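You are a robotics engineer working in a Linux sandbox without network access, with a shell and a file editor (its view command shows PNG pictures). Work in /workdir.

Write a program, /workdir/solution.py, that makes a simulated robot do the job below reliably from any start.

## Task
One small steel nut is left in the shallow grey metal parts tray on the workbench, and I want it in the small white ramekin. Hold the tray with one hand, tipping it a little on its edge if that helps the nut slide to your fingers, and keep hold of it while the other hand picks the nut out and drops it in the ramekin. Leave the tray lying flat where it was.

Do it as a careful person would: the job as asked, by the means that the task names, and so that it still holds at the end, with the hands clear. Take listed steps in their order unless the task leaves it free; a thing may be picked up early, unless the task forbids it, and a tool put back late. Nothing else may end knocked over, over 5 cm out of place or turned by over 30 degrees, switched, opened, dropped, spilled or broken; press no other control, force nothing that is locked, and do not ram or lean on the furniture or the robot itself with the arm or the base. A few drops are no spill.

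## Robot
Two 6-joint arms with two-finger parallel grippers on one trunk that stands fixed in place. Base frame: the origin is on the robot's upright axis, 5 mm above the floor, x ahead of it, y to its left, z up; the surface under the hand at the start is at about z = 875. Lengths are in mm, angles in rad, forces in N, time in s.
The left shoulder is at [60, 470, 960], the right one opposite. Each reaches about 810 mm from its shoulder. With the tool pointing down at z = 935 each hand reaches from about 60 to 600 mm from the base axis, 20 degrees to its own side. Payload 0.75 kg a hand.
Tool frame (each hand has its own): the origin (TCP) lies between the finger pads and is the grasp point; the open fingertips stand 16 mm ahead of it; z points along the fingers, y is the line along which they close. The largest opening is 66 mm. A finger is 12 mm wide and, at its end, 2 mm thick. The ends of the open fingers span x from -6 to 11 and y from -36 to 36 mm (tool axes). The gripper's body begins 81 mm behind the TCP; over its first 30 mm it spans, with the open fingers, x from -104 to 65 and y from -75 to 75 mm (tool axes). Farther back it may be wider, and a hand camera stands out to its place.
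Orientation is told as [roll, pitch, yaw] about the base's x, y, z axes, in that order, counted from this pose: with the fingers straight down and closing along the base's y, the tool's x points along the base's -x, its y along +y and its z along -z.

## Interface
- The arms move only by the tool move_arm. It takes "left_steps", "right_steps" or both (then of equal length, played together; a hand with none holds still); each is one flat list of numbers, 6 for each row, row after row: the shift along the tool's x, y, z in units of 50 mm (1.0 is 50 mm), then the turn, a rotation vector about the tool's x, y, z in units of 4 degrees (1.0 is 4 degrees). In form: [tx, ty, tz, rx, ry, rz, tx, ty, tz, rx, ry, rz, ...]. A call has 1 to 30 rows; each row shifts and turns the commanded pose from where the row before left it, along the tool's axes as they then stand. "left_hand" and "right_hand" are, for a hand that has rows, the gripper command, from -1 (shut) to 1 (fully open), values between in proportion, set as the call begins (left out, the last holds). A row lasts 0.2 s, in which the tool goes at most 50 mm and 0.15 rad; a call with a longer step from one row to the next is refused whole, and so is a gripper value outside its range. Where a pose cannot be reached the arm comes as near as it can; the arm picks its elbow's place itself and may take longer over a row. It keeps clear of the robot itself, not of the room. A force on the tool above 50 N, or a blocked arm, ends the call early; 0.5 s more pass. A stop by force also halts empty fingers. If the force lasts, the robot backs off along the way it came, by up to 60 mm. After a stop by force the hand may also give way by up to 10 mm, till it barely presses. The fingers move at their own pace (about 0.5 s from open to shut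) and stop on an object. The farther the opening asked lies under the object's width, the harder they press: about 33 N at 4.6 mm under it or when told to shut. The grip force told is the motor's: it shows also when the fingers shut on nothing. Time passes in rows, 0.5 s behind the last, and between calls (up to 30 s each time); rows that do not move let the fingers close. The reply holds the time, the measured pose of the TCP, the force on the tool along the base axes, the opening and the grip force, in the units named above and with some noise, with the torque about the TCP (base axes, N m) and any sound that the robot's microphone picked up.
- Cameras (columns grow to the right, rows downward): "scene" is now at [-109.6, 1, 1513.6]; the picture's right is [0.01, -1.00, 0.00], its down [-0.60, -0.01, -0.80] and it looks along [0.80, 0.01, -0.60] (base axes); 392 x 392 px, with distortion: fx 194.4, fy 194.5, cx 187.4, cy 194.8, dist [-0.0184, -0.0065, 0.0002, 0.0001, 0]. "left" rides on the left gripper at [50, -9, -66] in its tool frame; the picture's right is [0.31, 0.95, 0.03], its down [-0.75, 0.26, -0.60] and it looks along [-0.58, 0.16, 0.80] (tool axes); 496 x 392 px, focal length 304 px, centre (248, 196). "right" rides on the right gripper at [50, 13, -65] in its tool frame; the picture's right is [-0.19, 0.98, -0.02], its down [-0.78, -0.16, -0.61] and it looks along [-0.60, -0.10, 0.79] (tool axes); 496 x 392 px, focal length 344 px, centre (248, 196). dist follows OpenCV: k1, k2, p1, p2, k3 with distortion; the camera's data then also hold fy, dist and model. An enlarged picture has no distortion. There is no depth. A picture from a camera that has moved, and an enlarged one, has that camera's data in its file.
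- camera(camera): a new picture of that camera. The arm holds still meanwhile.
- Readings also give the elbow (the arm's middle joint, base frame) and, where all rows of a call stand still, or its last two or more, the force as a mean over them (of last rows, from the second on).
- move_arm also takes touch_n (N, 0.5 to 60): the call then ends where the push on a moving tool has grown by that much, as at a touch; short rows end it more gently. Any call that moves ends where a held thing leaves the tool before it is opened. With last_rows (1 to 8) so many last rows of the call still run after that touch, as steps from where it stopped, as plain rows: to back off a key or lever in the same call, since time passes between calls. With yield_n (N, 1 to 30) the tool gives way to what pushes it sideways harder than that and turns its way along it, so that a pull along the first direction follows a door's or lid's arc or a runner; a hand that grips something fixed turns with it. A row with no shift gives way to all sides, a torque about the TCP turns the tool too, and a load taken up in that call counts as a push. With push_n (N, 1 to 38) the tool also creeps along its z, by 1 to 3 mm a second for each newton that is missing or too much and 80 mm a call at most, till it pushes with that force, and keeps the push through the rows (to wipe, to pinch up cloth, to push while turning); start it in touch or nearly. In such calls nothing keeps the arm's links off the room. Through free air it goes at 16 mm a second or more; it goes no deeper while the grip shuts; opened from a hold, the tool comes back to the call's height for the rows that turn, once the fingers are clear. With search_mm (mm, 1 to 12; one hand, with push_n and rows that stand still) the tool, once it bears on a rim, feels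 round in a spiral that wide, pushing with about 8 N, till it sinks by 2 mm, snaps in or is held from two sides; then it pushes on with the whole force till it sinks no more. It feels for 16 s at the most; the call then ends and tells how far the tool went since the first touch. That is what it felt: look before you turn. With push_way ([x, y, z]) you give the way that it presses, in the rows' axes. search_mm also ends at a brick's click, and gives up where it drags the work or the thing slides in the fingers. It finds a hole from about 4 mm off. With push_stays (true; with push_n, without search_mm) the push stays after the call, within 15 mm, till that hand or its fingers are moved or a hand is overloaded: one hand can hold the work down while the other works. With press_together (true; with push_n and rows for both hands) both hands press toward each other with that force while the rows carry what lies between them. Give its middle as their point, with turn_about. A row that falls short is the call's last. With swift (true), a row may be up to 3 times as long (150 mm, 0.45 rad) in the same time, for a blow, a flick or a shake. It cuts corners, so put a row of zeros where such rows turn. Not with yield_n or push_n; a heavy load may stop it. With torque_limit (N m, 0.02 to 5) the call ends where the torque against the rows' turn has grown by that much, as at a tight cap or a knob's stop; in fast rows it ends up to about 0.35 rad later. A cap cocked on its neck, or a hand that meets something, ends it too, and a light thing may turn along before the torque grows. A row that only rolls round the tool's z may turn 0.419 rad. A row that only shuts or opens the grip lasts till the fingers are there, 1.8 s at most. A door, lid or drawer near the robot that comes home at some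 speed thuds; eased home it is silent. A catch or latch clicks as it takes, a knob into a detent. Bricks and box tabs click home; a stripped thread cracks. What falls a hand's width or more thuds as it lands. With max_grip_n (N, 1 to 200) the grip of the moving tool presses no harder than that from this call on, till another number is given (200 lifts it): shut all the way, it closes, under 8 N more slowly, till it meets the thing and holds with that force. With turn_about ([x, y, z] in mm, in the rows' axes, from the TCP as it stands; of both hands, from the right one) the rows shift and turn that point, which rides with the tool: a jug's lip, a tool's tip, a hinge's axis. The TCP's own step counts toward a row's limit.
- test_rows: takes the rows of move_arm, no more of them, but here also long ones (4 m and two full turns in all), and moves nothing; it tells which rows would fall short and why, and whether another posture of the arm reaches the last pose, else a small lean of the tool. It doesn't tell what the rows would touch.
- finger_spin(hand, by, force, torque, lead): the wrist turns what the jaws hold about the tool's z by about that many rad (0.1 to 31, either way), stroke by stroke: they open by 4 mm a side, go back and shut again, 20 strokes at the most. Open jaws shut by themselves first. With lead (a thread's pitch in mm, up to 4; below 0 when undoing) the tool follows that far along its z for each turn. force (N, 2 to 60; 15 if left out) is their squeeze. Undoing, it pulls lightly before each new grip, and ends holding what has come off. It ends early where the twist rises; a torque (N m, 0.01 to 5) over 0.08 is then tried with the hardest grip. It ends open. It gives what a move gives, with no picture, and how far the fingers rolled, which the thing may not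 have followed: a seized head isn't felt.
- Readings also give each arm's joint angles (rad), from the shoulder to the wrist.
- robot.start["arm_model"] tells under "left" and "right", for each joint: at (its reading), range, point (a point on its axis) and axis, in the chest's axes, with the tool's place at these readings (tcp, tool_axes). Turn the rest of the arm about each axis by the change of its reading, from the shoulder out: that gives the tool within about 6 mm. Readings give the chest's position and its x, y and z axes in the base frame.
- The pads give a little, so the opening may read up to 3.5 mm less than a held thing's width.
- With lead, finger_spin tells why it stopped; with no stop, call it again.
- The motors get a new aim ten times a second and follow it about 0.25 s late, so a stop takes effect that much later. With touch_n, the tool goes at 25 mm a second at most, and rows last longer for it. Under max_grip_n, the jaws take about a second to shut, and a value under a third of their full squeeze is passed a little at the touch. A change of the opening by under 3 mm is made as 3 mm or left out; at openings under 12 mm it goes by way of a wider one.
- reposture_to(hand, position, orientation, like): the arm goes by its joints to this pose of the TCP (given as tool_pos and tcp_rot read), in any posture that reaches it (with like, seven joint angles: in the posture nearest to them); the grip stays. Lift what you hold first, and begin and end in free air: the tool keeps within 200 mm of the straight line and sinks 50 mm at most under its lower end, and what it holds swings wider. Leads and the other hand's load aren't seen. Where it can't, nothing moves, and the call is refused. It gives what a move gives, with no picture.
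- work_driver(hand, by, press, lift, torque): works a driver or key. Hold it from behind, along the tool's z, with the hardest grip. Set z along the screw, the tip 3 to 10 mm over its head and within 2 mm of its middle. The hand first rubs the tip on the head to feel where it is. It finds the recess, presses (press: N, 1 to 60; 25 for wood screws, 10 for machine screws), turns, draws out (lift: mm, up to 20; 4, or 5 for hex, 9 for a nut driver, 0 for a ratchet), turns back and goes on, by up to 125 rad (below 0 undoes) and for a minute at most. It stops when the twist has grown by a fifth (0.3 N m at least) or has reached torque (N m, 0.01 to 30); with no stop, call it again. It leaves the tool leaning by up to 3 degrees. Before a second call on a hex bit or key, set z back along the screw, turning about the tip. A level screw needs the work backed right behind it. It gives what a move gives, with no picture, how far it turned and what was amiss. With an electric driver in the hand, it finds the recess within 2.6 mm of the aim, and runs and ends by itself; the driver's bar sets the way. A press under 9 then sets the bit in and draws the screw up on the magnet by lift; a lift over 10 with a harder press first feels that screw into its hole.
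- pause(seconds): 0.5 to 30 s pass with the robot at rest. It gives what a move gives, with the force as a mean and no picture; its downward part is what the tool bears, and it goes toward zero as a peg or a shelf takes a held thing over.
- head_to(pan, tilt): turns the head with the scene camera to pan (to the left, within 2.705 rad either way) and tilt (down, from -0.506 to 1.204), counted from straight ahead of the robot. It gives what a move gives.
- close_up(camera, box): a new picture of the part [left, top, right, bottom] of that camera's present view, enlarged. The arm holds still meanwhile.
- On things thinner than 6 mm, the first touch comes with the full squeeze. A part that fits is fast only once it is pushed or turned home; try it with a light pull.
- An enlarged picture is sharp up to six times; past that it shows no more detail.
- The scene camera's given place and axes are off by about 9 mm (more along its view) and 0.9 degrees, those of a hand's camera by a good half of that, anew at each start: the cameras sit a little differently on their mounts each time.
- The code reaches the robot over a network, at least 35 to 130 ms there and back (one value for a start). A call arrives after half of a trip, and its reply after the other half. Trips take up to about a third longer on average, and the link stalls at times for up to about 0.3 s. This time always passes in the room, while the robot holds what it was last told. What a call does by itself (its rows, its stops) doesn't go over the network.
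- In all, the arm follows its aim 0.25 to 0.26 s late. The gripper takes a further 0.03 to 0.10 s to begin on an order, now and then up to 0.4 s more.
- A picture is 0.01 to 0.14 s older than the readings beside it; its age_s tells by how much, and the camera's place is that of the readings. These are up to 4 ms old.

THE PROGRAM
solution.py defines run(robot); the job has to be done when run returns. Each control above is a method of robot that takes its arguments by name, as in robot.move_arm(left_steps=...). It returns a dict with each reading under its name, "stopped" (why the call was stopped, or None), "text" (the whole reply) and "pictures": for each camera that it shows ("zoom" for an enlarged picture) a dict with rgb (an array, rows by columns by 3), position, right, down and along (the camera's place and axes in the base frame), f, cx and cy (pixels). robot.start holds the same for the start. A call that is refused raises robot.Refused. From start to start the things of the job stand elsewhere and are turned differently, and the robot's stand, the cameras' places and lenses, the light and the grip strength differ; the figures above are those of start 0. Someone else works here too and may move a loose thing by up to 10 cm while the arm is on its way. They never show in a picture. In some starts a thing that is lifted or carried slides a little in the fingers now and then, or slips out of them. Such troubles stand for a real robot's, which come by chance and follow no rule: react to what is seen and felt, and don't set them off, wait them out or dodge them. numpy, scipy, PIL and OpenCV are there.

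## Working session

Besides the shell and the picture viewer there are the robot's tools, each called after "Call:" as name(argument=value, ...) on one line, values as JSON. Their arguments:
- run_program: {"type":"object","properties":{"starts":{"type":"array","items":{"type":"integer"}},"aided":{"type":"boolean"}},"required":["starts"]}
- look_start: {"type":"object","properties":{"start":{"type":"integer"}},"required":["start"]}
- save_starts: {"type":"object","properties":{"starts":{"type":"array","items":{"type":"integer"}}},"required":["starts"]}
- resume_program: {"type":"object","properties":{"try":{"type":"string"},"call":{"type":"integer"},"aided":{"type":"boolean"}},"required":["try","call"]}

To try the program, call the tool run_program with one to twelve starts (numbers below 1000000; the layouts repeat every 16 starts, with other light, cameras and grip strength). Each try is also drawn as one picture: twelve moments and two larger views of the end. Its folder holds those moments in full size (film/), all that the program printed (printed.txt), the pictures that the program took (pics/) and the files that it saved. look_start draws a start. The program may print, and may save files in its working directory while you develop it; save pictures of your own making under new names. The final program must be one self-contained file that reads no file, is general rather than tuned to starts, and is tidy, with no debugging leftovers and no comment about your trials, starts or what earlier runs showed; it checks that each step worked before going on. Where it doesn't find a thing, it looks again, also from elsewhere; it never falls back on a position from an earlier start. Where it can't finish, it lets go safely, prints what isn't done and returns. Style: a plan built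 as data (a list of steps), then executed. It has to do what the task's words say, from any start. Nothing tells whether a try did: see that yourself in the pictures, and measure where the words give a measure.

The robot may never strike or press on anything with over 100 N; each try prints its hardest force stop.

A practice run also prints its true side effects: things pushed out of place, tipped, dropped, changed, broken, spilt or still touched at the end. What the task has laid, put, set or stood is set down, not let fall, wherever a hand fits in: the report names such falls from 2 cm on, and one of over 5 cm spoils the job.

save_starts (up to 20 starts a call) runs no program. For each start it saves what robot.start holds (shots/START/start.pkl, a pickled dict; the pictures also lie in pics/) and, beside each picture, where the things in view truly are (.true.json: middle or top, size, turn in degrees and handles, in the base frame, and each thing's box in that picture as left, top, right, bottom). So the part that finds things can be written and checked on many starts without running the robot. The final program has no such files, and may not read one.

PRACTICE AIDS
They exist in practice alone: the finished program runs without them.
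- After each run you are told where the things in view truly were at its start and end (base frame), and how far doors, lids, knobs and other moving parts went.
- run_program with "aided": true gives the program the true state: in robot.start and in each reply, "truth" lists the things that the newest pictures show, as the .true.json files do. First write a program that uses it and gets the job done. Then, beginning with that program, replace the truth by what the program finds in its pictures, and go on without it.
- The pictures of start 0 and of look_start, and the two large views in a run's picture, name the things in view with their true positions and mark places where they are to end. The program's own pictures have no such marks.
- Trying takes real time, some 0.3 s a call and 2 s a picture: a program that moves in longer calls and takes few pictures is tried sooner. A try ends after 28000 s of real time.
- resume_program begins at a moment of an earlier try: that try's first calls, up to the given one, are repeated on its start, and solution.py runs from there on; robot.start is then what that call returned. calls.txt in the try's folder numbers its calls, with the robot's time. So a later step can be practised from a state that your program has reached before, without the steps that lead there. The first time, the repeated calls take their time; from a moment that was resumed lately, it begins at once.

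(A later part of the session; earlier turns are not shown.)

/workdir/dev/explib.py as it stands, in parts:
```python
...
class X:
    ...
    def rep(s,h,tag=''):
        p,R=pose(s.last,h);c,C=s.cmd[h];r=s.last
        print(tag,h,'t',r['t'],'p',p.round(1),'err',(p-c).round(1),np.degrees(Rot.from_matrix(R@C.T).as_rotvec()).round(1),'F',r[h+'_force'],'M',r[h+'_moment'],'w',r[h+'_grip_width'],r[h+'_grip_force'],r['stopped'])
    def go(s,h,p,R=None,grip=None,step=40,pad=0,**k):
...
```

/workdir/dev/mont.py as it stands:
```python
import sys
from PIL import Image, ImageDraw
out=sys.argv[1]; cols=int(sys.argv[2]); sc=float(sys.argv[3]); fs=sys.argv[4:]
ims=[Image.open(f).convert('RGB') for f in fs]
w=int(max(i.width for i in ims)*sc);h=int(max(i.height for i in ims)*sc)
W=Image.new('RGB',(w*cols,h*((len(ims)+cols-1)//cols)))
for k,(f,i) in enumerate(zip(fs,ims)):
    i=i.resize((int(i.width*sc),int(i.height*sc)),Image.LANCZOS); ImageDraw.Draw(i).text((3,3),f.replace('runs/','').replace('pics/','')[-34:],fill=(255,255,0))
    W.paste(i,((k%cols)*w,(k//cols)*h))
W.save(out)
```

```bash
cd /workdir; head -5 runs/004_start10/printed.txt;  head -4 runs/004_start12/printed.txt; cd runs/004_start5/pics; python3 /workdir/dev/mont.py /workdir/m.png 5 0.8 $(ls *.png | tail -n +4)
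```

```text
 right t 2.6 p [ 291.5 -664.5 1342.9] err [ 0.9 -2.6 -7.1] [0.9 1.1 0.3] F [-0.9, -2.8, -7.3] M [0.26, 0.22, 0.08] w 65.9 0.0 None
 right t 4.0 p [ 345.1 -552.8 1349.4] err [-3.2  0.2 -0.6] [-0.4  0.3 -0.5] F [-0.9, -0.5, -0.5] M [0.13, 0.3, 0.04] w 65.9 0.2 None
 right t 5.6 p [ 354.7 -428.8 1347.7] err [-2.6  1.4 -2.3] [-0.7  0.2 -0.3] F [0.0, -3.2, 2.8] M [0.02, 0.3, 0.04] w 65.9 0.1 None
 right t 7.1 p [ 312.8 -313.5 1346.8] err [-3.5  0.6 -3.2] [-0.9  0.1 -0.3] F [-3.3, -3.1, -8.0] M [-0.12, 0.16, -0.08] w 65.9 0.1 None
 right t 8.6 p [ 230.1 -221.7 1345. ] err [-2.   2.6 -5. ] [-1.3 -0.3 -0.2] F [-1.3, -1.9, -4.1] M [-0.39, 0.17, -0.09] w 65.9 0.1 None
 right t 2.4 p [ 297.8 -658.2 1341.5] err [ 2.8 -1.7 -8.5] [1.  1.2 0.1] F [-1.5, -1.7, -8.3] M [0.28, 0.3, 0.1] w 65.9 0.0 None
 right t 3.7 p [ 345.4 -545.7 1349. ] err [-4.3  2.3 -1. ] [-0.4  0.3 -0.3] F [-6.0, 0.6, -17.6] M [0.0, -0.03, 0.04] w 65.9 0.1 None
 right t 5.1 p [ 353.1 -425.4 1349. ] err [-3.8  1.4 -1. ] [-0.7  0.  -0.4] F [-6.6, -2.0, -18.4] M [-0.01, -0.31, -0.07] w 65.9 0.0 None
 right t 6.4 p [ 311.7 -312.4 1348. ] err [-3.7  0.2 -2. ] [-1.  -0.2 -0.6] F [-3.3, -3.7, -6.1] M [-0.23, 0.37, 0.01] w 65.9 0.1 None
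```

View /workdir/m.png

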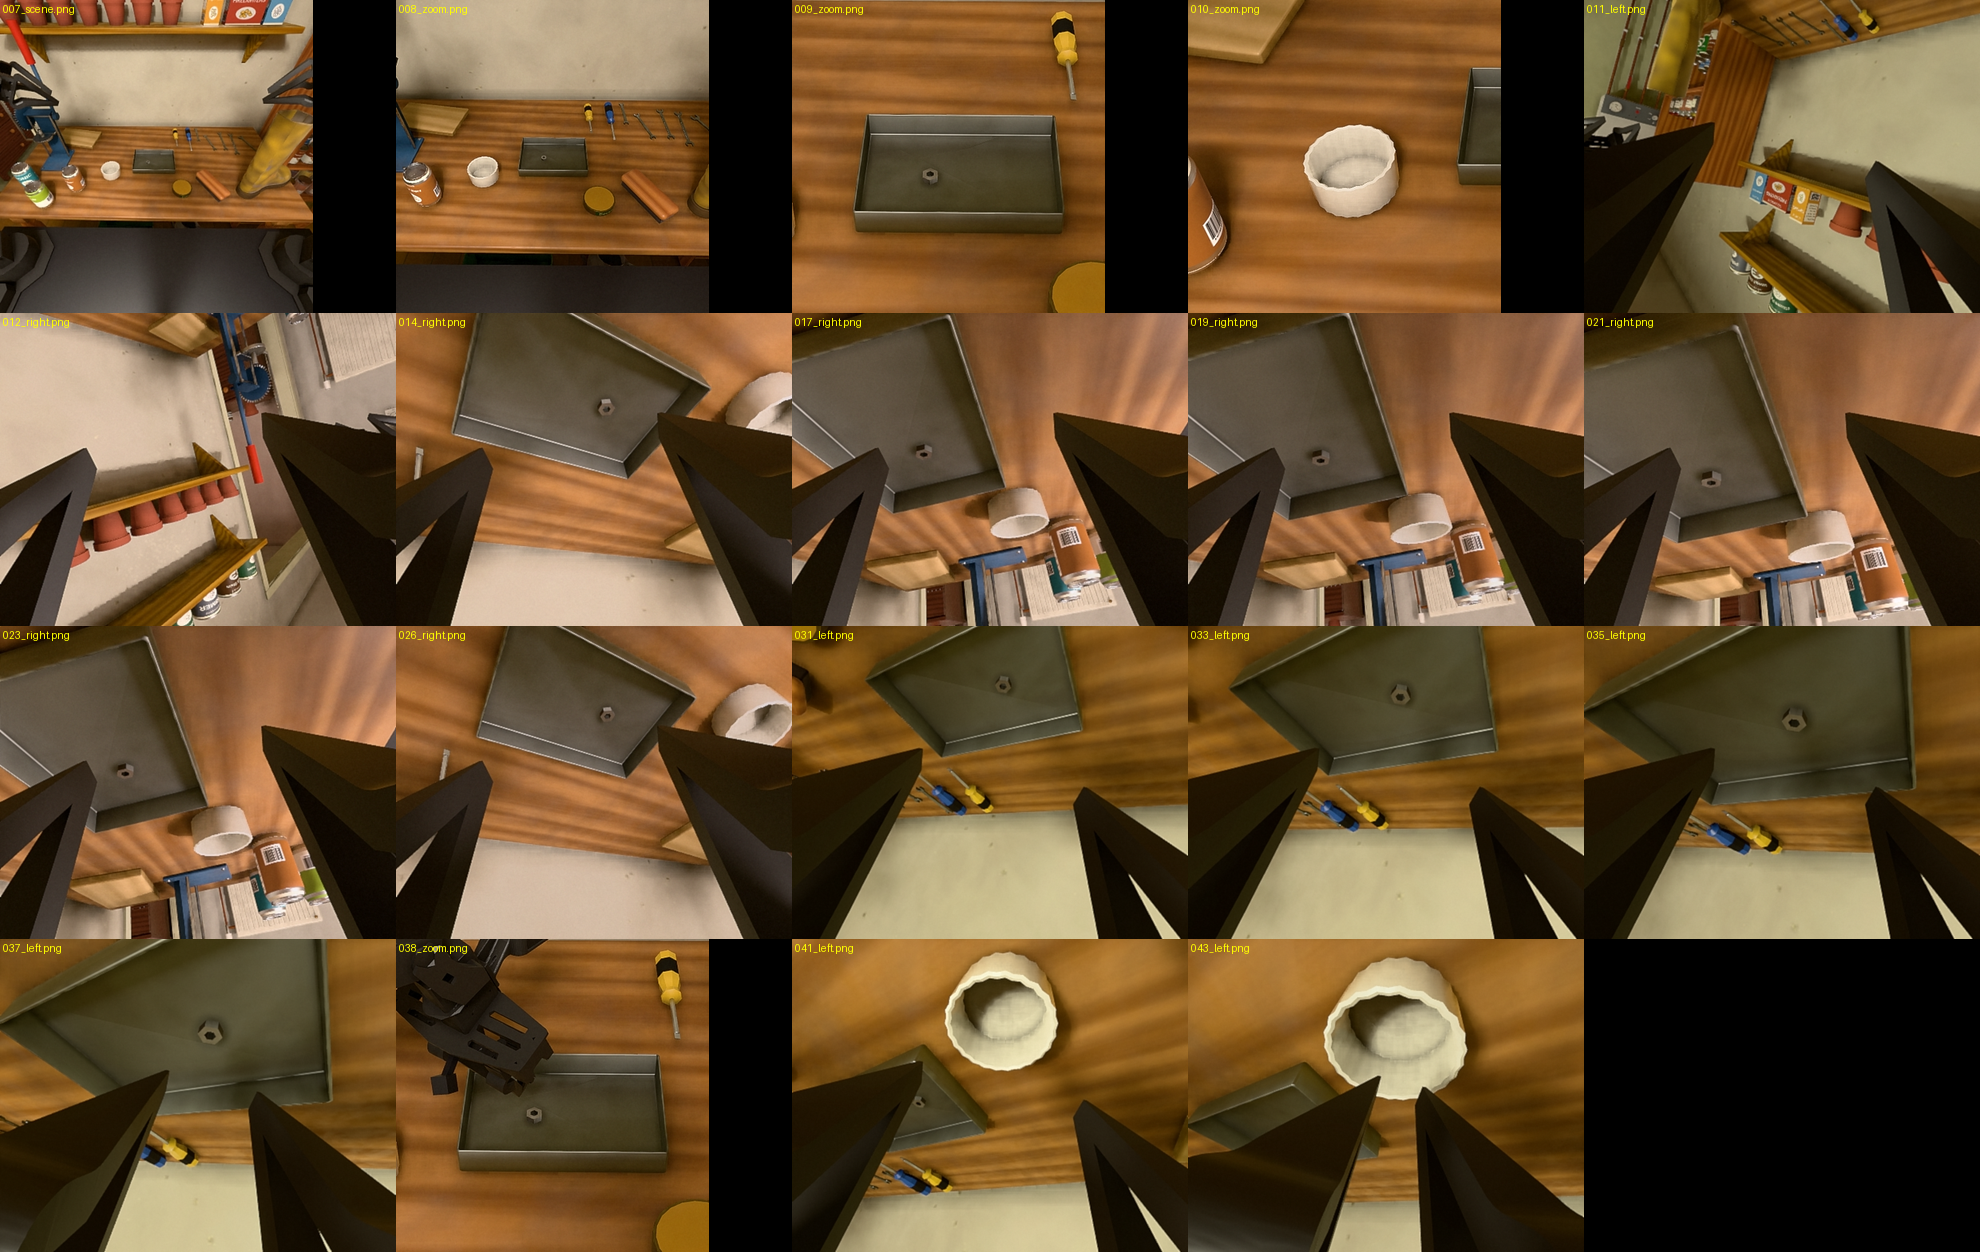

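```bash
cd /workdir && cat > dev/data.py <<'E'
import pickle,glob,numpy as np,cv2
def load(run):
    log=pickle.load(open(f'/workdir/runs/{run}/log.pkl','rb'))
    out=[];last=None;truth={}
    for tag,k,r in log:
        if 'left_tool_pos' in r: last=r
        T=r.get('truth') or []
        if isinstance(T,dict): T=T['things']
        truth=dict(truth); truth.update({t['name']:t for t in T})
        for n,p in r.get('pictures',{}).items():
            out.append(dict(tag=tag,cam=k.get('camera',n),zoom=n=='zoom',pic=p,read=last,truth=truth,run=run))
    return out
def sheet(ims,cols,name='/workdir/m.png',sc=1):
    ims=[cv2.cvtColor(i,cv2.COLOR_GRAY2RGB) if i.ndim==2 else i for i in ims]
    if sc!=1: ims=[cv2.resize(i,None,fx=sc,fy=sc,interpolation=cv2.INTER_AREA if sc<1 else cv2.INTER_CUBIC) for i in ims]
    w=max(i.shape[1] for i in ims);h=max(i.shape[0] for i in ims)
    W=np.zeros((h*((len(ims)+cols-1)//cols),w*cols,3),np.uint8)
    for k,i in enumerate(ims): W[(k//cols)*h:(k//cols)*h+i.shape[0],(k%cols)*w:(k%cols)*w+i.shape[1]]=i
    cv2.imwrite(name,W[...,::-1])
E
cd dev; python3 -c "
from data import *
ims=[]
D=[load(f'004_start{i}') for i in (1,2,8,10,12)]
print([(k,d['tag'],d['cam']) for k,d in enumerate(D[0])], D[0][4]['pic']['rgb'].dtype)
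for k in (4,5,11,17):
    for d in D: ims.append(d[k]['pic']['rgb'])
sheet(ims,5,sc=0.8)
"
```

```text
[(0, 'start', 'scene'), (1, 'start', 'right'), (2, 'start', 'left'), (3, 'camera:scene', 'scene'), (4, 'close_up:wide', 'scene'), (5, 'close_up:tray', 'scene'), (6, 'close_up:ram', 'scene'), (7, 'camera:park', 'left'), (8, 'camera:park', 'right'), (9, 'camera:tray', 'right'), (10, 'camera:wall', 'right'), (11, 'camera:wall', 'right'), (12, 'camera:wall', 'right'), (13, 'camera:wall', 'right'), (14, 'camera:tray', 'right'), (15, 'camera:nut', 'left'), (16, 'camera:nut', 'left'), (17, 'camera:nut', 'left'), (18, 'camera:nut', 'left'), (19, 'close_up:tray+hand', 'scene'), (20, 'camera:ram', 'left'), (21, 'camera:ram', 'left')] uint8
```

View /workdir/m.png

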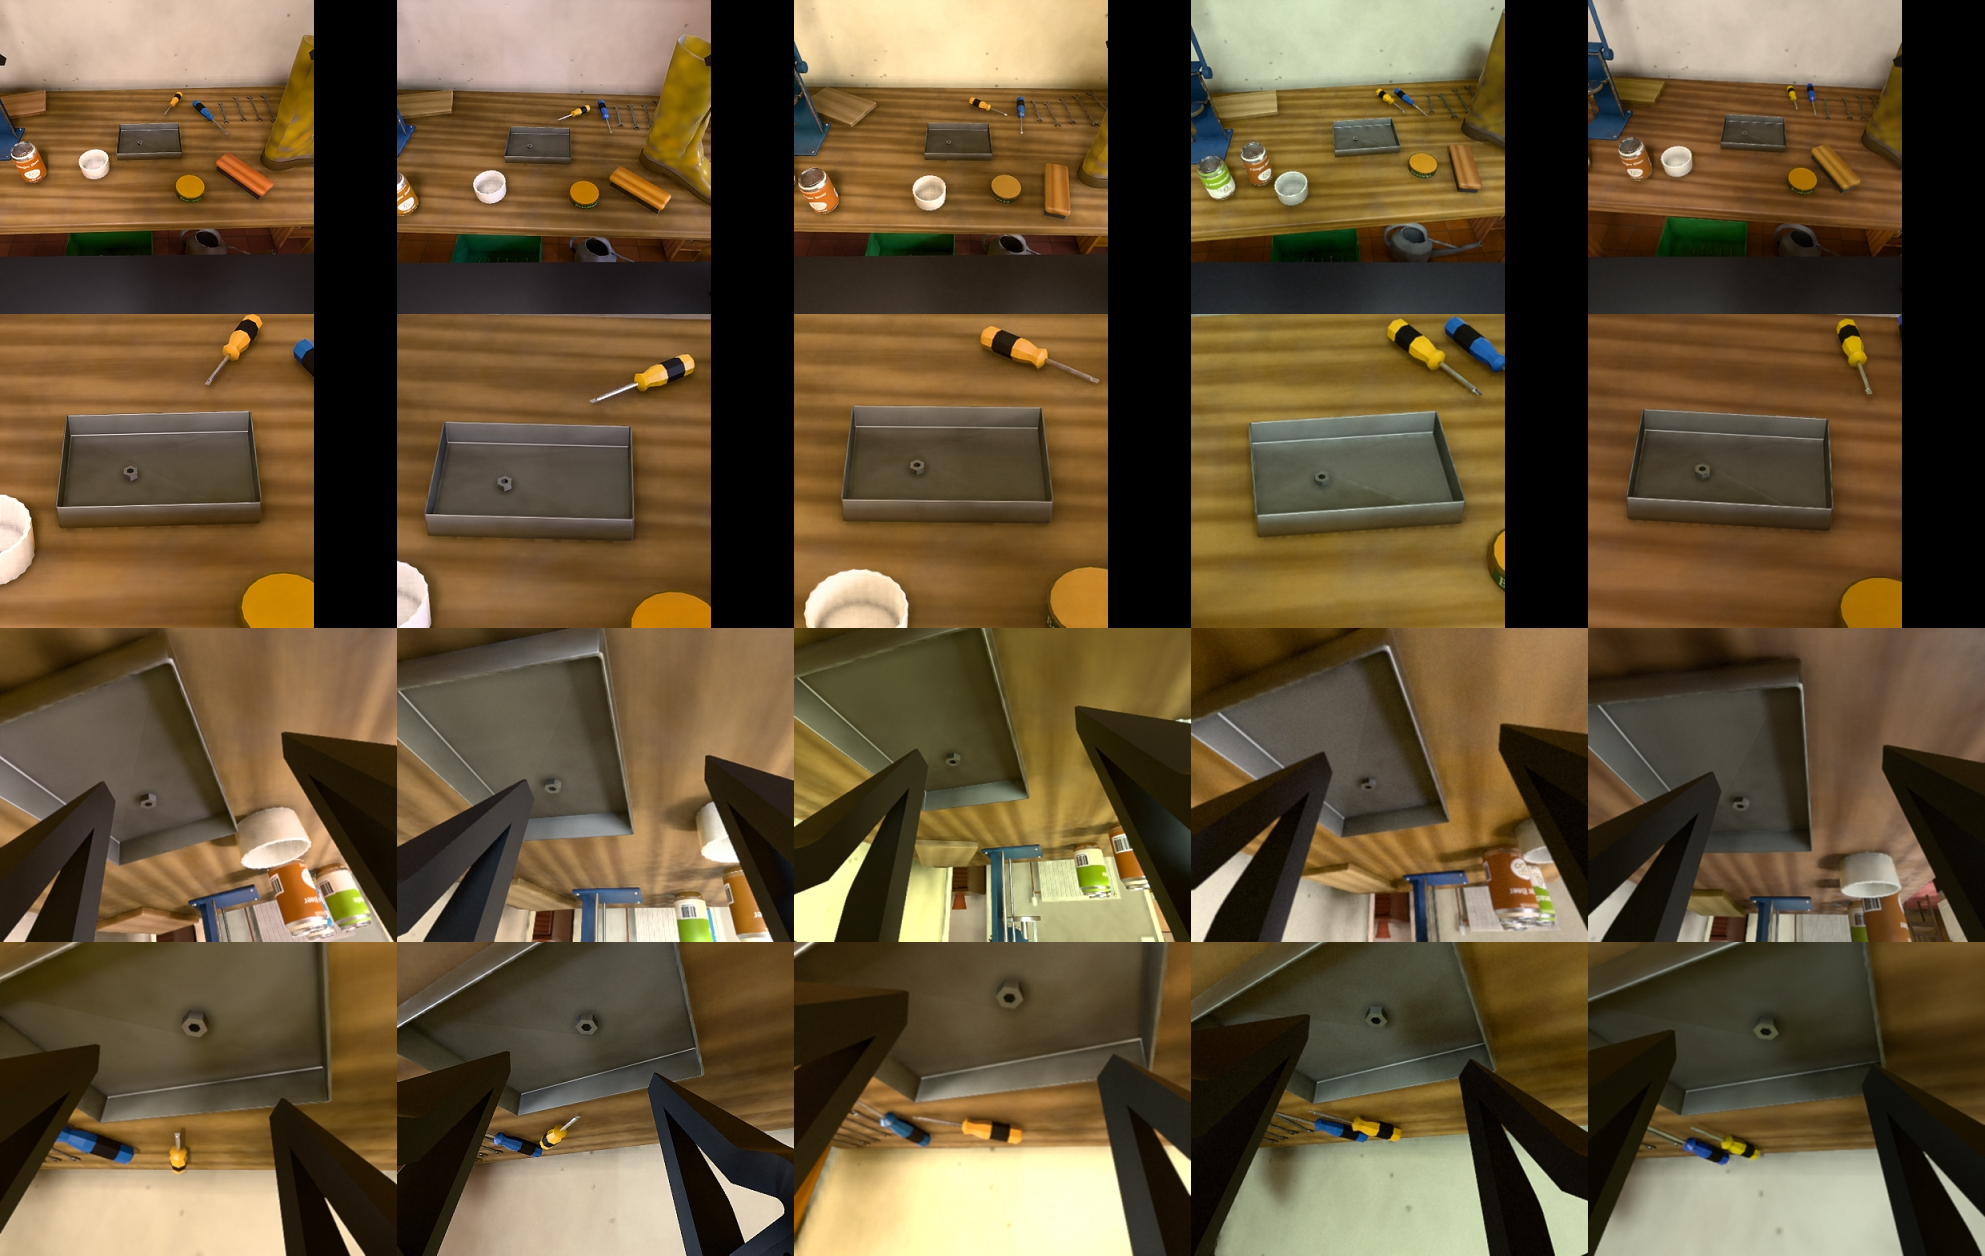

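```bash
cd /workdir/dev && cat > vis.py <<'E'
import cv2, numpy as np
from scipy.spatial.transform import Rotation
DOWN=np.diag([-1.,1,-1])
def turn(v): return Rotation.from_rotvec(v,degrees=True).as_matrix()
def pose(r,h): return np.array(r[h+'_tool_pos'],float), Rotation.from_euler('xyz',r[h+'_tcp_rot']).as_matrix()@DOWN
class View:
    def __init__(s,p):
        s.rgb=np.ascontiguousarray(p['rgb']); s.origin=np.array(p['position'],float)
        s.axes=np.array([p['right'],p['down'],p['along']],float).T
        s.f=p['f']; s.c=np.array([p['cx'],p['cy']])-0.5
        s._fields={}
    def project(s,P):
        q=(P-s.origin)@s.axes
        return s.c+s.f*q[...,:2]/np.maximum(q[...,2:],1e-3)
    def field(s,blur,soft=0.035):
        if 0 not in s._fields:
            im=np.log(cv2.GaussianBlur(s.rgb.astype(np.float32),(0,0),0.8)+20)
            gx=cv2.Sobel(im,-1,1,0)/8; gy=cv2.Sobel(im,-1,0,1)/8
            xx,yy,xy=(gx*gx).mean(2),(gy*gy).mean(2),(gx*gy).mean(2)
            e=xx+yy
            wide=cv2.dilate(e,np.ones((5,5)))
            s._fields[0]=np.dstack([xx-yy,2*xy])/(wide+soft**2)[...,None]
        if blur not in s._fields: s._fields[blur]=cv2.GaussianBlur(s._fields[0],(0,0),blur)*np.float32(np.hypot(1,blur))
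        return s._fields[blur]
def sample(im,uv):
    uv=np.clip(uv,-9,9999).astype(np.float32)
    return cv2.remap(im,uv,None,cv2.INTER_LINEAR)
def edge_fit(field,ends):
    """ends: (n, m, 2, 2) pixel ends of short strokes"""
    d=ends[:,:,1]-ends[:,:,0]; z=sample(field,ends.mean(2))
    return (z[...,0]*(d[...,1]**2-d[...,0]**2)-2*z[...,1]*d[...,0]*d[...,1])/((d*d).sum(-1)+1e-9)
def strokes(segs,step):
    out=[]
    for a,b in segs:
        a,b=np.array(a,float),np.array(b,float)
        n=max(1,int(round(np.linalg.norm(b-a)/step))); p=np.linspace(a,b,n+1)
        out.append(np.stack([p[:-1],p[1:]],1))
    return np.concatenate(out)
def search(score,x0,sig,blurs,n=300,rounds=5,seed=0):
    rng=np.random.default_rng(seed); x0=np.array(x0,float); sig=np.array(sig,float)
    best=np.zeros(len(x0)); mean=best; cov=np.eye(len(x0))
    for b in blurs:
        for k in range(rounds):
            u=rng.multivariate_normal(mean,cov,n*(4 if b==blurs[0] and k==0 else 1)); u[0]=best
            sc=score(x0+u*sig,b); tot=sc-0.002*(u*u).sum(1)
            o=np.argsort(-tot)[:n//10]; best=u[o[0]]; val=sc[o[0]]
            d=u[o]-mean; cov=0.25*cov+0.75*d.T@d/len(o); mean=u[o].mean(0)
    return x0+best*sig,val
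def draw(view,ends,k=2,col=(0,255,0),im=None,gamma=0.7):
    if im is None: im=cv2.resize(((view.rgb/255.)**gamma*255).astype(np.uint8),None,fx=k,fy=k,interpolation=cv2.INTER_CUBIC)
    for e in ends:
        m=(e.mean(0)+0.5)*k-0.5
        if np.abs(m).max()<3000: cv2.circle(im,tuple((m*16).astype(int)),20,col,-1,cv2.LINE_AA,4)
    return im
E
cat > fing.py <<'E'
from vis import *; from data import *
import time
def finger(w,g):
    x1,x0,k1,k0,ki,t,ko=g
    S=[]
    for s in(-1,1):
        L=30
        a=[x1,s*(w/2+t),16]; b=[x1,s*w/2,16]; c=[x0,s*w/2,16]
        for (p,q),n in (((a,[x1+k1*L,s*(w/2+t+ko*L),16-L]),20),((a,b),2),((b,c),8),((c,[x0-k0*L*1.5,s*(w/2+ki*L*1.5),16-L*1.5]),24)):
            P=np.linspace(p,q,n+1); S.append(np.stack([P[:-1],P[1:]],1))
    return np.concatenate(S)
def toolview(pic,read,h):
    v=View(pic); p,R=pose(read,h); v.origin=R.T@(v.origin-p); v.axes=R.T@v.axes; return v
def fit(v,M,x0=(0,0,0),sig=4,blurs=(8,4,2,1)):
    def sc(x,b): return edge_fit(v.field(b),v.project(M[None]+x[:,None,None,:3])).mean(1)
    return search(sc,x0,[sig]*3,blurs,n=150,rounds=4)
if __name__=='__main__':
    V=[]
    for i in range(32):
        d=pickle.load(open(f'../shots/{i}/start.pkl','rb'))
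        for h in('left','right'): V.append((toolview(d['pictures'][h],d,h),d[h+'_grip_width']))
    g=np.array([6,-6,.4,.4,.06,2,.42]); X=[np.zeros(3)]*len(V)
    for it in range(4):
        R=[fit(v,finger(w,g)) for v,w in V]; X=np.array([r[0] for r in R]); s=np.array([r[1] for r in R])
        print(it,g.round(3),np.median(X,0).round(2),X.std(0).round(2),s.mean().round(3),np.sort(s)[:6].round(2))
        def sc(G,b):
            out=0
            for (v,w),x in zip(V,X):
                M=MM[0]; out=out+edge_fit(v.field(b),v.project(M+x+G[:,None,None,7:])).mean(1)
            return out
        def sc2(G,b):
            global MM; MM=[np.array([finger(66,gg[:7]) for gg in G])]; return sc(G,b)
        gg,_=search(sc2,list(g)+[0,0,0],[.01,1,.05,.05,.04,.6,.05,1,.01,1],(4,2,1),n=120,rounds=6); g=gg[:7]
    R=[fit(v,finger(w,g)) for v,w in V]; s=np.array([r[1] for r in R]); o=np.argsort(s)
    print(g.round(3), np.array([v.origin for v,w in V]).reshape(-1,2,3).mean(0),np.array([v.origin for v,w in V]).reshape(-1,2,3).std(0))
    X=np.array([r[0] for r in R]); T=np.array([v.origin for v,w in V])-X; print(T.reshape(-1,2,3).mean(0),T.reshape(-1,2,3).std(0),T.max(0),T.min(0))
    sheet([draw(V[i][0],V[i][0].project(finger(V[i][1],g)+R[i][0])) for i in list(o[:4])+list(o[[30,60]])],3,sc=0.65)
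E
time python3 fing.py
```

```text
0 [ 6.   -6.    0.4   0.4   0.06  2.    0.42] [ 5.57  0.5  -3.53] [6.5  4.56 7.47] 0.205 [0.12 0.13 0.13 0.14 0.15 0.15]
1 [ 5.991 -7.766  0.408  0.344  0.066  2.931  0.085] [ 6.72  0.51 -5.14] [5.61 4.22 7.25] 0.303 [0.17 0.18 0.21 0.22 0.22 0.22]
2 [ 5.995 -8.784  0.403  0.315  0.071  3.512  0.04 ] [ 7.76  0.53 -7.06] [5.44 4.13 6.87] 0.351 [0.22 0.22 0.23 0.23 0.24 0.24]
3 [ 5.999 -9.083  0.4    0.314  0.075  3.698  0.024] [ 7.67  0.57 -7.35] [5.14 4.2  6.76] 0.359 [0.21 0.23 0.23 0.24 0.24 0.24]
[ 6.    -9.208  0.395  0.317  0.077  3.481  0.032] [[ 50.53730574 -13.22370681 -65.63784463]
 [ 50.31676397  14.23819174 -66.16183428]] [[3.74437572 3.57012764 1.92189646]
 [2.93260229 3.03061175 1.76343595]]
[[ 43.19691912 -11.94950386 -58.94845396]
 [ 41.59100726  12.24165614 -61.36726719]] [[5.38592296 4.50418891 5.7536757 ]
 [5.33305583 3.99175585 7.65305237]] [ 55.7050306   20.20953362 -47.4182385 ] [ 30.69920477 -24.84715674 -84.82905014]
real	0m29.343s
user	0m28.804s
sys	0m0.692s
```

View /workdir/m.png

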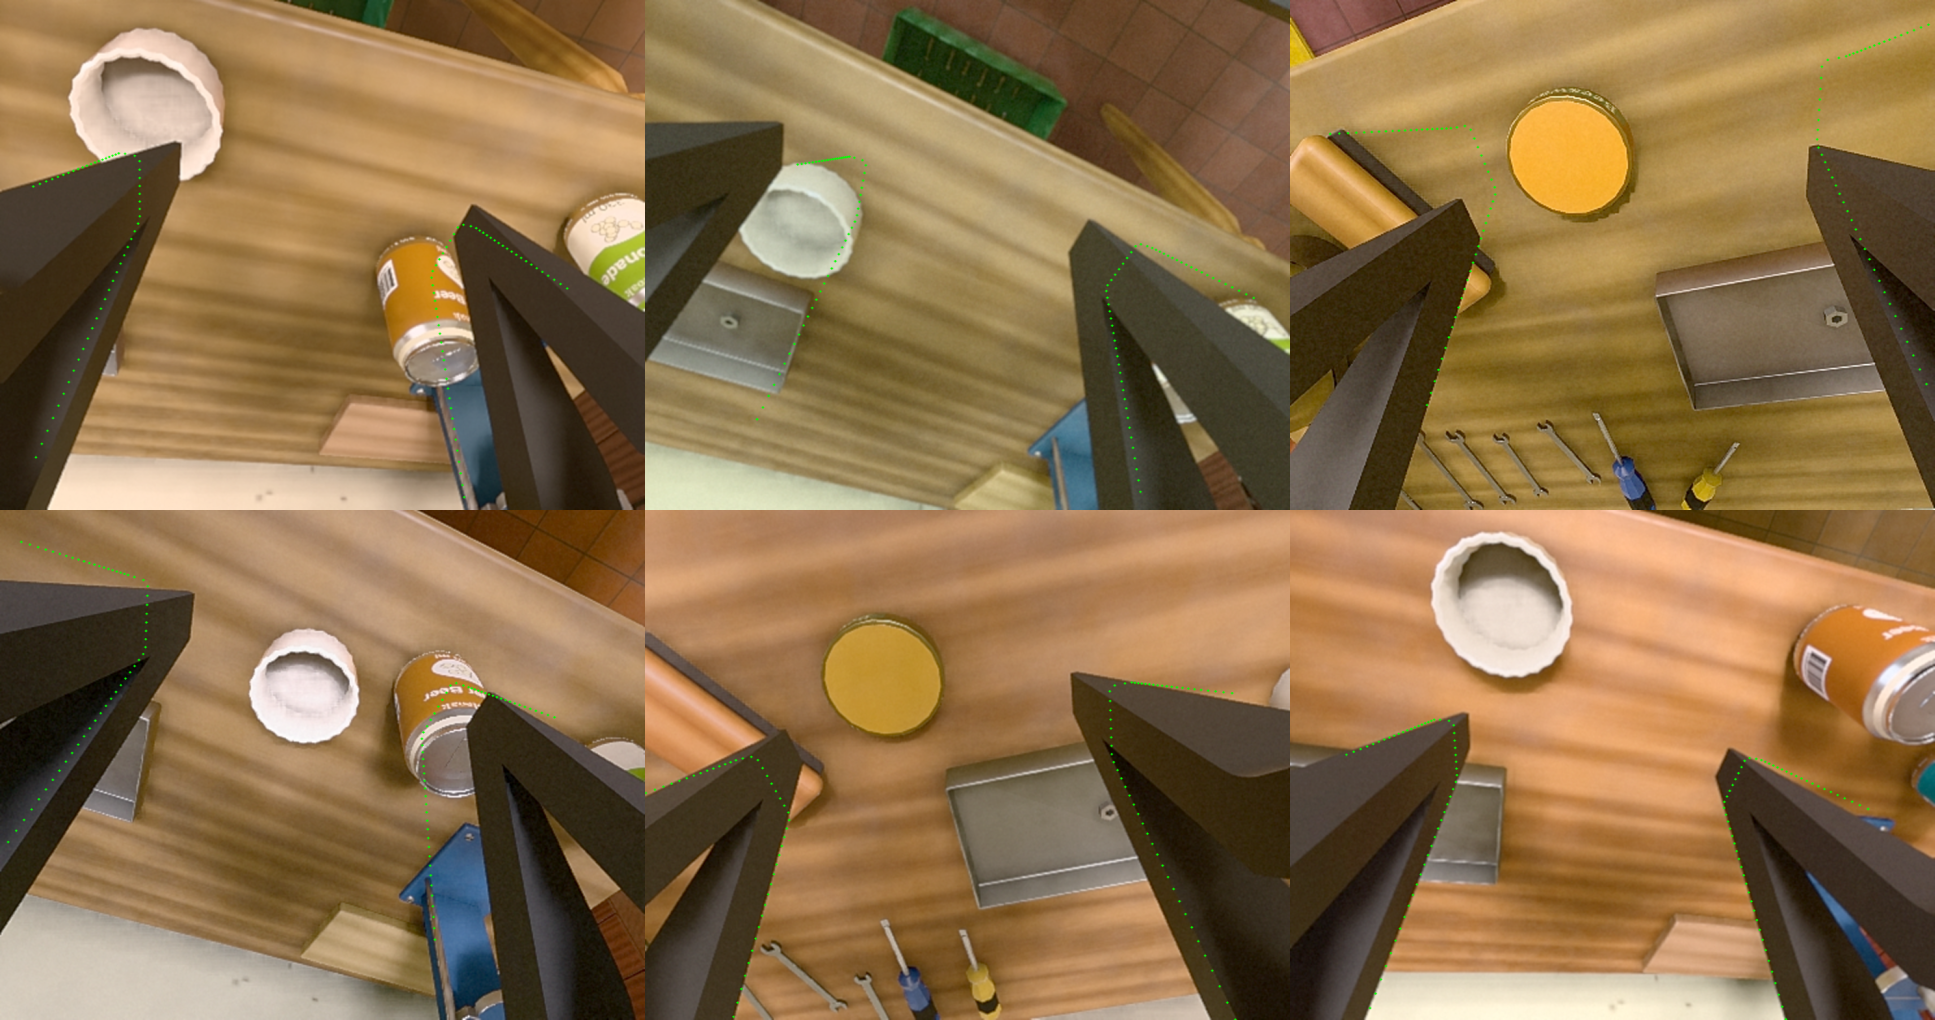

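```bash
cd /workdir/dev && cat > fing2.py <<'E'
from fing import *
from scipy.optimize import least_squares
V=[]
for i in list(range(32))+[36,52,68,1004]:
    d=pickle.load(open(f'../shots/{i}/start.pkl','rb'))
    for h in('left','right'):
        if h=='right' and d['right_tool_pos'][1]<-500: continue
        V.append((toolview(d['pictures'][h],d,h),h))
def model(g):
    S=[]
    for j,s in enumerate((-1,1)):
        x1,x0,k1,k0,ki,t,ko,dz=g[8*j:8*j+8]; w=66;L=30
        a=[x1,s*(w/2+t),16]; b=[x1,s*w/2,16]; c=[x0,s*w/2,16+dz]
        for (p,q),n in (((a,[x1+k1*L,s*(w/2+t+ko*L),16-L])[::-1],20),((a,b),2),((b,c),8),((c,[x0-k0*L*1.5,s*(w/2+ki*L*1.5),16-L*1.5]),24)):
            P=np.linspace(p,q,n+1); e=np.stack([P[:-1],P[1:]],1); S.append(e if s<0 else e[:,::-1])
    return np.concatenate(S)
def step(v,ends,b):
    k=('lum',b)
    if k not in v._fields: v._fields[k]=cv2.GaussianBlur(np.log(v.rgb.astype(np.float32).max(2)+20),(0,0),b)
    d=ends[:,:,1]-ends[:,:,0]; n=np.stack([d[...,1],-d[...,0]],-1); n/=np.linalg.norm(n,axis=-1,keepdims=True)+1e-9; m=ends.mean(2)
    f=lambda uv:cv2.remap(v._fields[k],np.clip(uv,-9,9999).astype(np.float32),None,cv2.INTER_LINEAR,borderMode=cv2.BORDER_REPLICATE)
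    return np.tanh(f(m+n*b)-f(m-n*b))
def fit(v,M,blurs=(12,6,3,1.2)):
    def sc(x,b): return step(v,v.project(M[None]+x[:,None,None,:3]),b).mean(1)
    return search(sc,[0,0,0],[4]*3,blurs,n=150,rounds=4)
if __name__=='__main__':
  g=np.array([6,-6,.4,.4,.06,2,.42,0]*2)
  for it in range(5):
    R=[fit(v,model(g)) for v,w in V]; X=np.array([r[0] for r in R]); s=np.array([r[1] for r in R])
    print(it,g.round(3),np.median(X,0).round(2),X.std(0).round(2),s.mean().round(3),np.sort(s)[:6].round(2))
    def sc2(G,b):
        M=np.array([model(gg[:16]) for gg in G])
        return sum(step(v,v.project(M+x+G[:,None,None,16:]),b).mean(1) for (v,w),x in zip(V,X))
    gg,_=search(sc2,list(g)+[0,0,0],[1,1,.05,.05,.04,.6,.05,.01]*2+[.01,.3,1],(4,2,1.2),n=200,rounds=8); g=gg[:16]
  R=[fit(v,model(g)) for v,w in V]; s=np.array([r[1] for r in R]); o=np.argsort(s);X=np.array([r[0] for r in R])
  for h in('left','right'): m=np.array([w==h for v,w in V]); print(h,X[m].mean(0),X[m].std(0))
  print(g.round(3))
  sheet([draw(V[i][0],V[i][0].project(model(g)+R[i][0])) for i in list(o[:4])+list(o[[30,60]])],3,sc=0.65)
E
time python3 fing2.py
```

```text
0 [ 6.   -6.    0.4   0.4   0.06  2.    0.42  0.    6.   -6.    0.4   0.4
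  0.06  2.    0.42  0.  ] [  4.68  -1.19 -10.13] [4.26 3.13 5.43] 0.148 [0.12 0.12 0.12 0.12 0.12 0.13]
1 [ 4.913 -6.347  0.318  0.257  0.037  0.023  0.173 -0.026  4.832 -6.073
  0.301  0.275  0.049  0.073  0.187  0.031] [ 4.67 -0.9  -1.86] [4.38 3.1  5.07] 0.365 [0.24 0.27 0.29 0.29 0.29 0.3 ]
2 [ 4.092 -6.217  0.277  0.267  0.048  0.895  0.263 -0.049  3.96  -5.688
  0.282  0.288  0.056  1.324  0.24   0.03 ] [ 4.5  -0.91 -0.82] [4.42 3.06 5.08] 0.413 [0.28 0.29 0.29 0.31 0.32 0.33]
3 [ 3.874 -5.942  0.26   0.299  0.065  1.703  0.294 -0.038  4.035 -5.968
  0.25   0.302  0.066  0.986  0.322  0.032] [ 4.5  -0.66 -0.69] [4.44 3.04 5.07] 0.433 [0.3  0.31 0.31 0.32 0.34 0.35]
4 [ 3.836 -5.87   0.252  0.323  0.077  1.623  0.322 -0.042  4.02  -5.996
  0.233  0.314  0.073  1.061  0.363  0.04 ] [ 4.46 -0.59 -0.61] [4.46 3.04 5.04] 0.443 [0.32 0.32 0.32 0.34 0.35 0.37]
left [ 4.62590373 -0.91212644 -0.58900864] [4.5307172  2.77045272 5.00119655]
right [5.18353822 0.6076895  0.89296618] [4.39028113 3.12913628 5.03017642]
[ 3.863 -5.887  0.238  0.33   0.082  1.734  0.349 -0.041  3.854 -5.994
  0.23   0.329  0.081  1.552  0.37   0.035]
real	0m56.238s
user	0m54.081s
sys	0m2.335s
```

View /workdir/m.png

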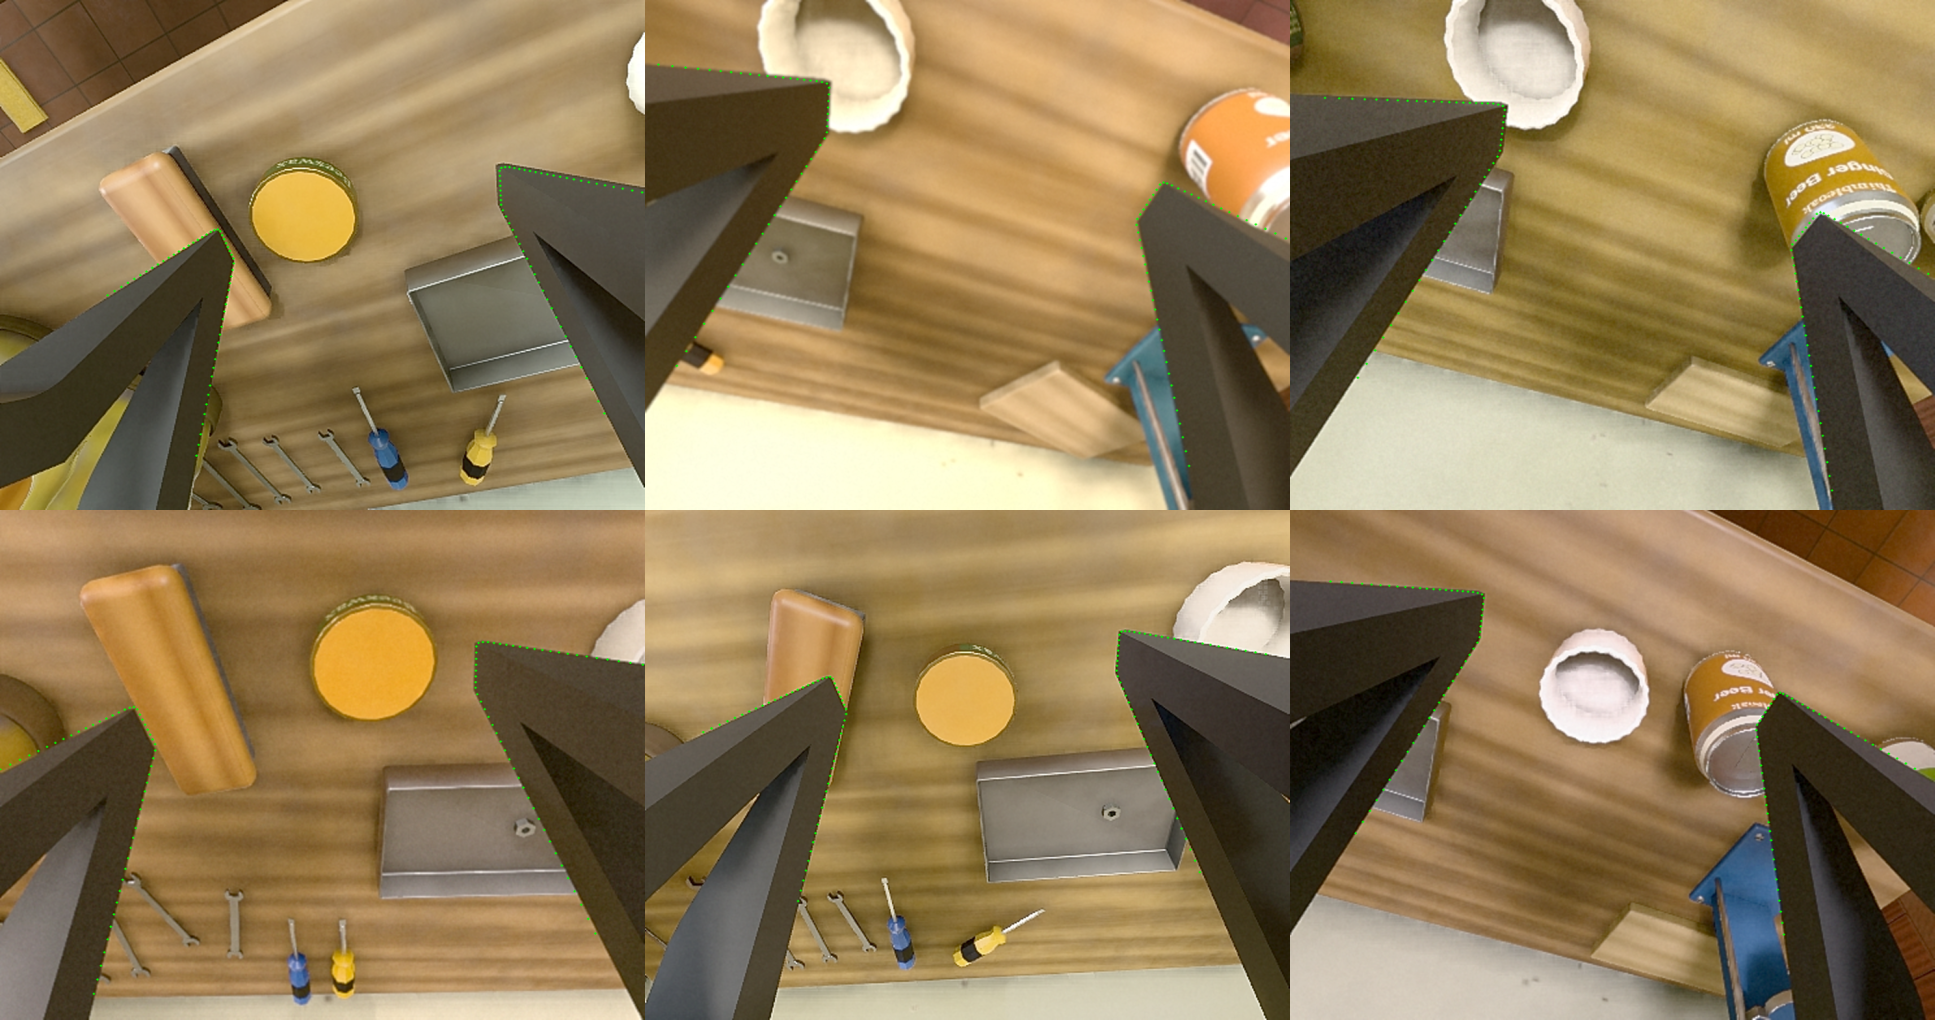

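```bash
cd /workdir/dev && cat > fing3.py <<'E'
from fing2 import *
from scipy.optimize import least_squares
def model(g,w):
    S=[];x1,x0,k1,k0,ki,t,ko,dw=g; w=w+dw;L=30
    for s in(-1,1):
        a=[x1,s*(w/2+t),16]; b=[x1,s*w/2,16]; c=[x0,s*w/2,16]
        for (p,q),n in (((a,[x1+k1*L,s*(w/2+t+ko*L),16-L])[::-1],20),((b,c),5),((c,[x0-k0*L*1.5,s*(w/2+ki*L*1.5),16-L*1.5]),24)):
            P=np.linspace(p,q,n+1); e=np.stack([P[:-1],P[1:]],1); S.append(e if s<0 else e[:,::-1])
    return np.concatenate(S)
G=[[(v,66.)] for v,h in V]
for run in ['003_start0']+[f'004_start{i}' for i in(1,2,5,8,10,12)]:
    G.append([(toolview(d['pic'],d['read'],'left'),d['read']['left_grip_width']) for d in load(run) if d['cam']=='left' and not d['zoom'] and d['read']['left_grip_width']>10])
g=np.array([8.8,-1,.235,.33,.082,1.6,.36,0])
X=[]
for grp in G:
    v,w=grp[0]; X.append(fit(v,model(g,w))[0])
X=np.c_[X,np.zeros((len(X),3))]
def proj(v,M,x): return v.project((M+x[:3]-v.origin)@turn(x[3:]).T+v.origin)
for it in range(4):
    obs=[]
    for grp,x in zip(G,X):
        o=[]
        for v,w in grp:
            e=proj(v,model(g,w),x); d=e[:,1]-e[:,0]; n=np.c_[d[:,1],-d[:,0]]; n/=np.linalg.norm(n,axis=1)[:,None]; m=e.mean(1)
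            L=cv2.GaussianBlur(v.rgb.astype(np.float32).max(2),(0,0),1); t=np.arange(-5,5.01,.1)
            uv=m[:,None]+n[:,None]*t[None,:,None]; pr=sample(L,uv+n[:,None])-sample(L,uv-n[:,None]); k=pr.argmax(1)
            ok=(k>0)&(k<len(t)-1)&(pr.max(1)>12)&(m>8).all(1)&(m<[488,384]).all(1)
            o.append((m+n*t[k][:,None],n*ok[:,None]))
        obs.append(o)
    def res(i,g,x): return np.r_[np.concatenate([((proj(v,model(g,w),x).mean(1)-p)*n).sum(1) for (v,w),(p,n) in zip(G[i],obs[i])])/1.0,x[:3]/4.5,x[3:]/.35]
    for k in range(3):
        H=np.zeros((8,8));b=np.zeros(8);K=[];rr=[]
        for i,x in enumerate(X):
            r=res(i,g,x); A=np.array([(res(i,g+e,x)-r)/1e-4 for e in np.eye(8)*1e-4]).T; B=np.array([(res(i,g,x+e)-r)/1e-4 for e in np.eye(6)*1e-4]).T
            W=1/np.sqrt(1+r*r);W[-6:]=1;rr.append(r[:-6]);A*=W[:,None];B*=W[:,None];r=r*W
            P=np.linalg.pinv(B); A2=A-B@(P@A); H+=A2.T@A2;b+=A2.T@r;K.append((P@r,P@A))
        dg=-np.linalg.solve(H,b); g=g+dg; X=X-np.array([a+c@dg for a,c in K])
    print(g.round(3),X.mean(0).round(2),X.std(0).round(2),np.median(np.abs(np.concatenate(rr))))
print(np.std([grp[0][0].axes.T@x[:3] for grp,x in zip(G,X)],0))
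T=np.array([grp[0][0].origin-x[:3] for grp,x in zip(G,X)]);T[:,1]=abs(T[:,1]);print(T.mean(0),T.std(0),T.min(0),T.max(0))
T=np.array([grp[0][0].origin for grp,x in zip(G,X)]);T[:,1]=abs(T[:,1]);print(T.mean(0),T.std(0),T.min(0),T.max(0))
E
time python3 fing3.py
```

```text
[ 8.715 -1.094  0.207  0.358  0.098  2.014  0.423 -0.075] [ 0.   -0.25 -0.    0.04  0.    0.03] [4.51 2.82 5.29 0.23 0.23 0.29] 0.22618854056101076
[ 8.672 -1.117  0.203  0.36   0.098  2.106  0.432 -0.061] [ 0.   -0.26  0.    0.04  0.    0.02] [4.51 2.82 5.3  0.23 0.23 0.3 ] 0.21730802798077212
[ 8.66  -1.115  0.204  0.36   0.098  2.128  0.432 -0.062] [ 0.   -0.25  0.    0.04  0.    0.02] [4.51 2.81 5.3  0.23 0.23 0.3 ] 0.2089985625911745
[ 8.659 -1.123  0.204  0.359  0.098  2.119  0.431 -0.055] [ 0.   -0.26  0.01  0.04  0.    0.02] [4.51 2.82 5.3  0.23 0.24 0.29] 0.2077670859452874
[2.83116617 2.646463   6.43085401]
[ 50.38940317  13.00644987 -65.97004773] [5.33552381 3.89872781 5.63904924] [ 35.06569706   4.62467373 -78.69553143] [ 61.72947436  23.77485983 -53.97059756]
[ 50.38940317  13.57700907 -65.95811723] [3.44810856 3.30239356 1.91694179] [ 43.54904038   6.45800347 -69.10465831] [ 58.14294698  19.94449768 -62.54982421]
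real	0m12.541s
user	0m12.229s
sys	0m0.488s
```

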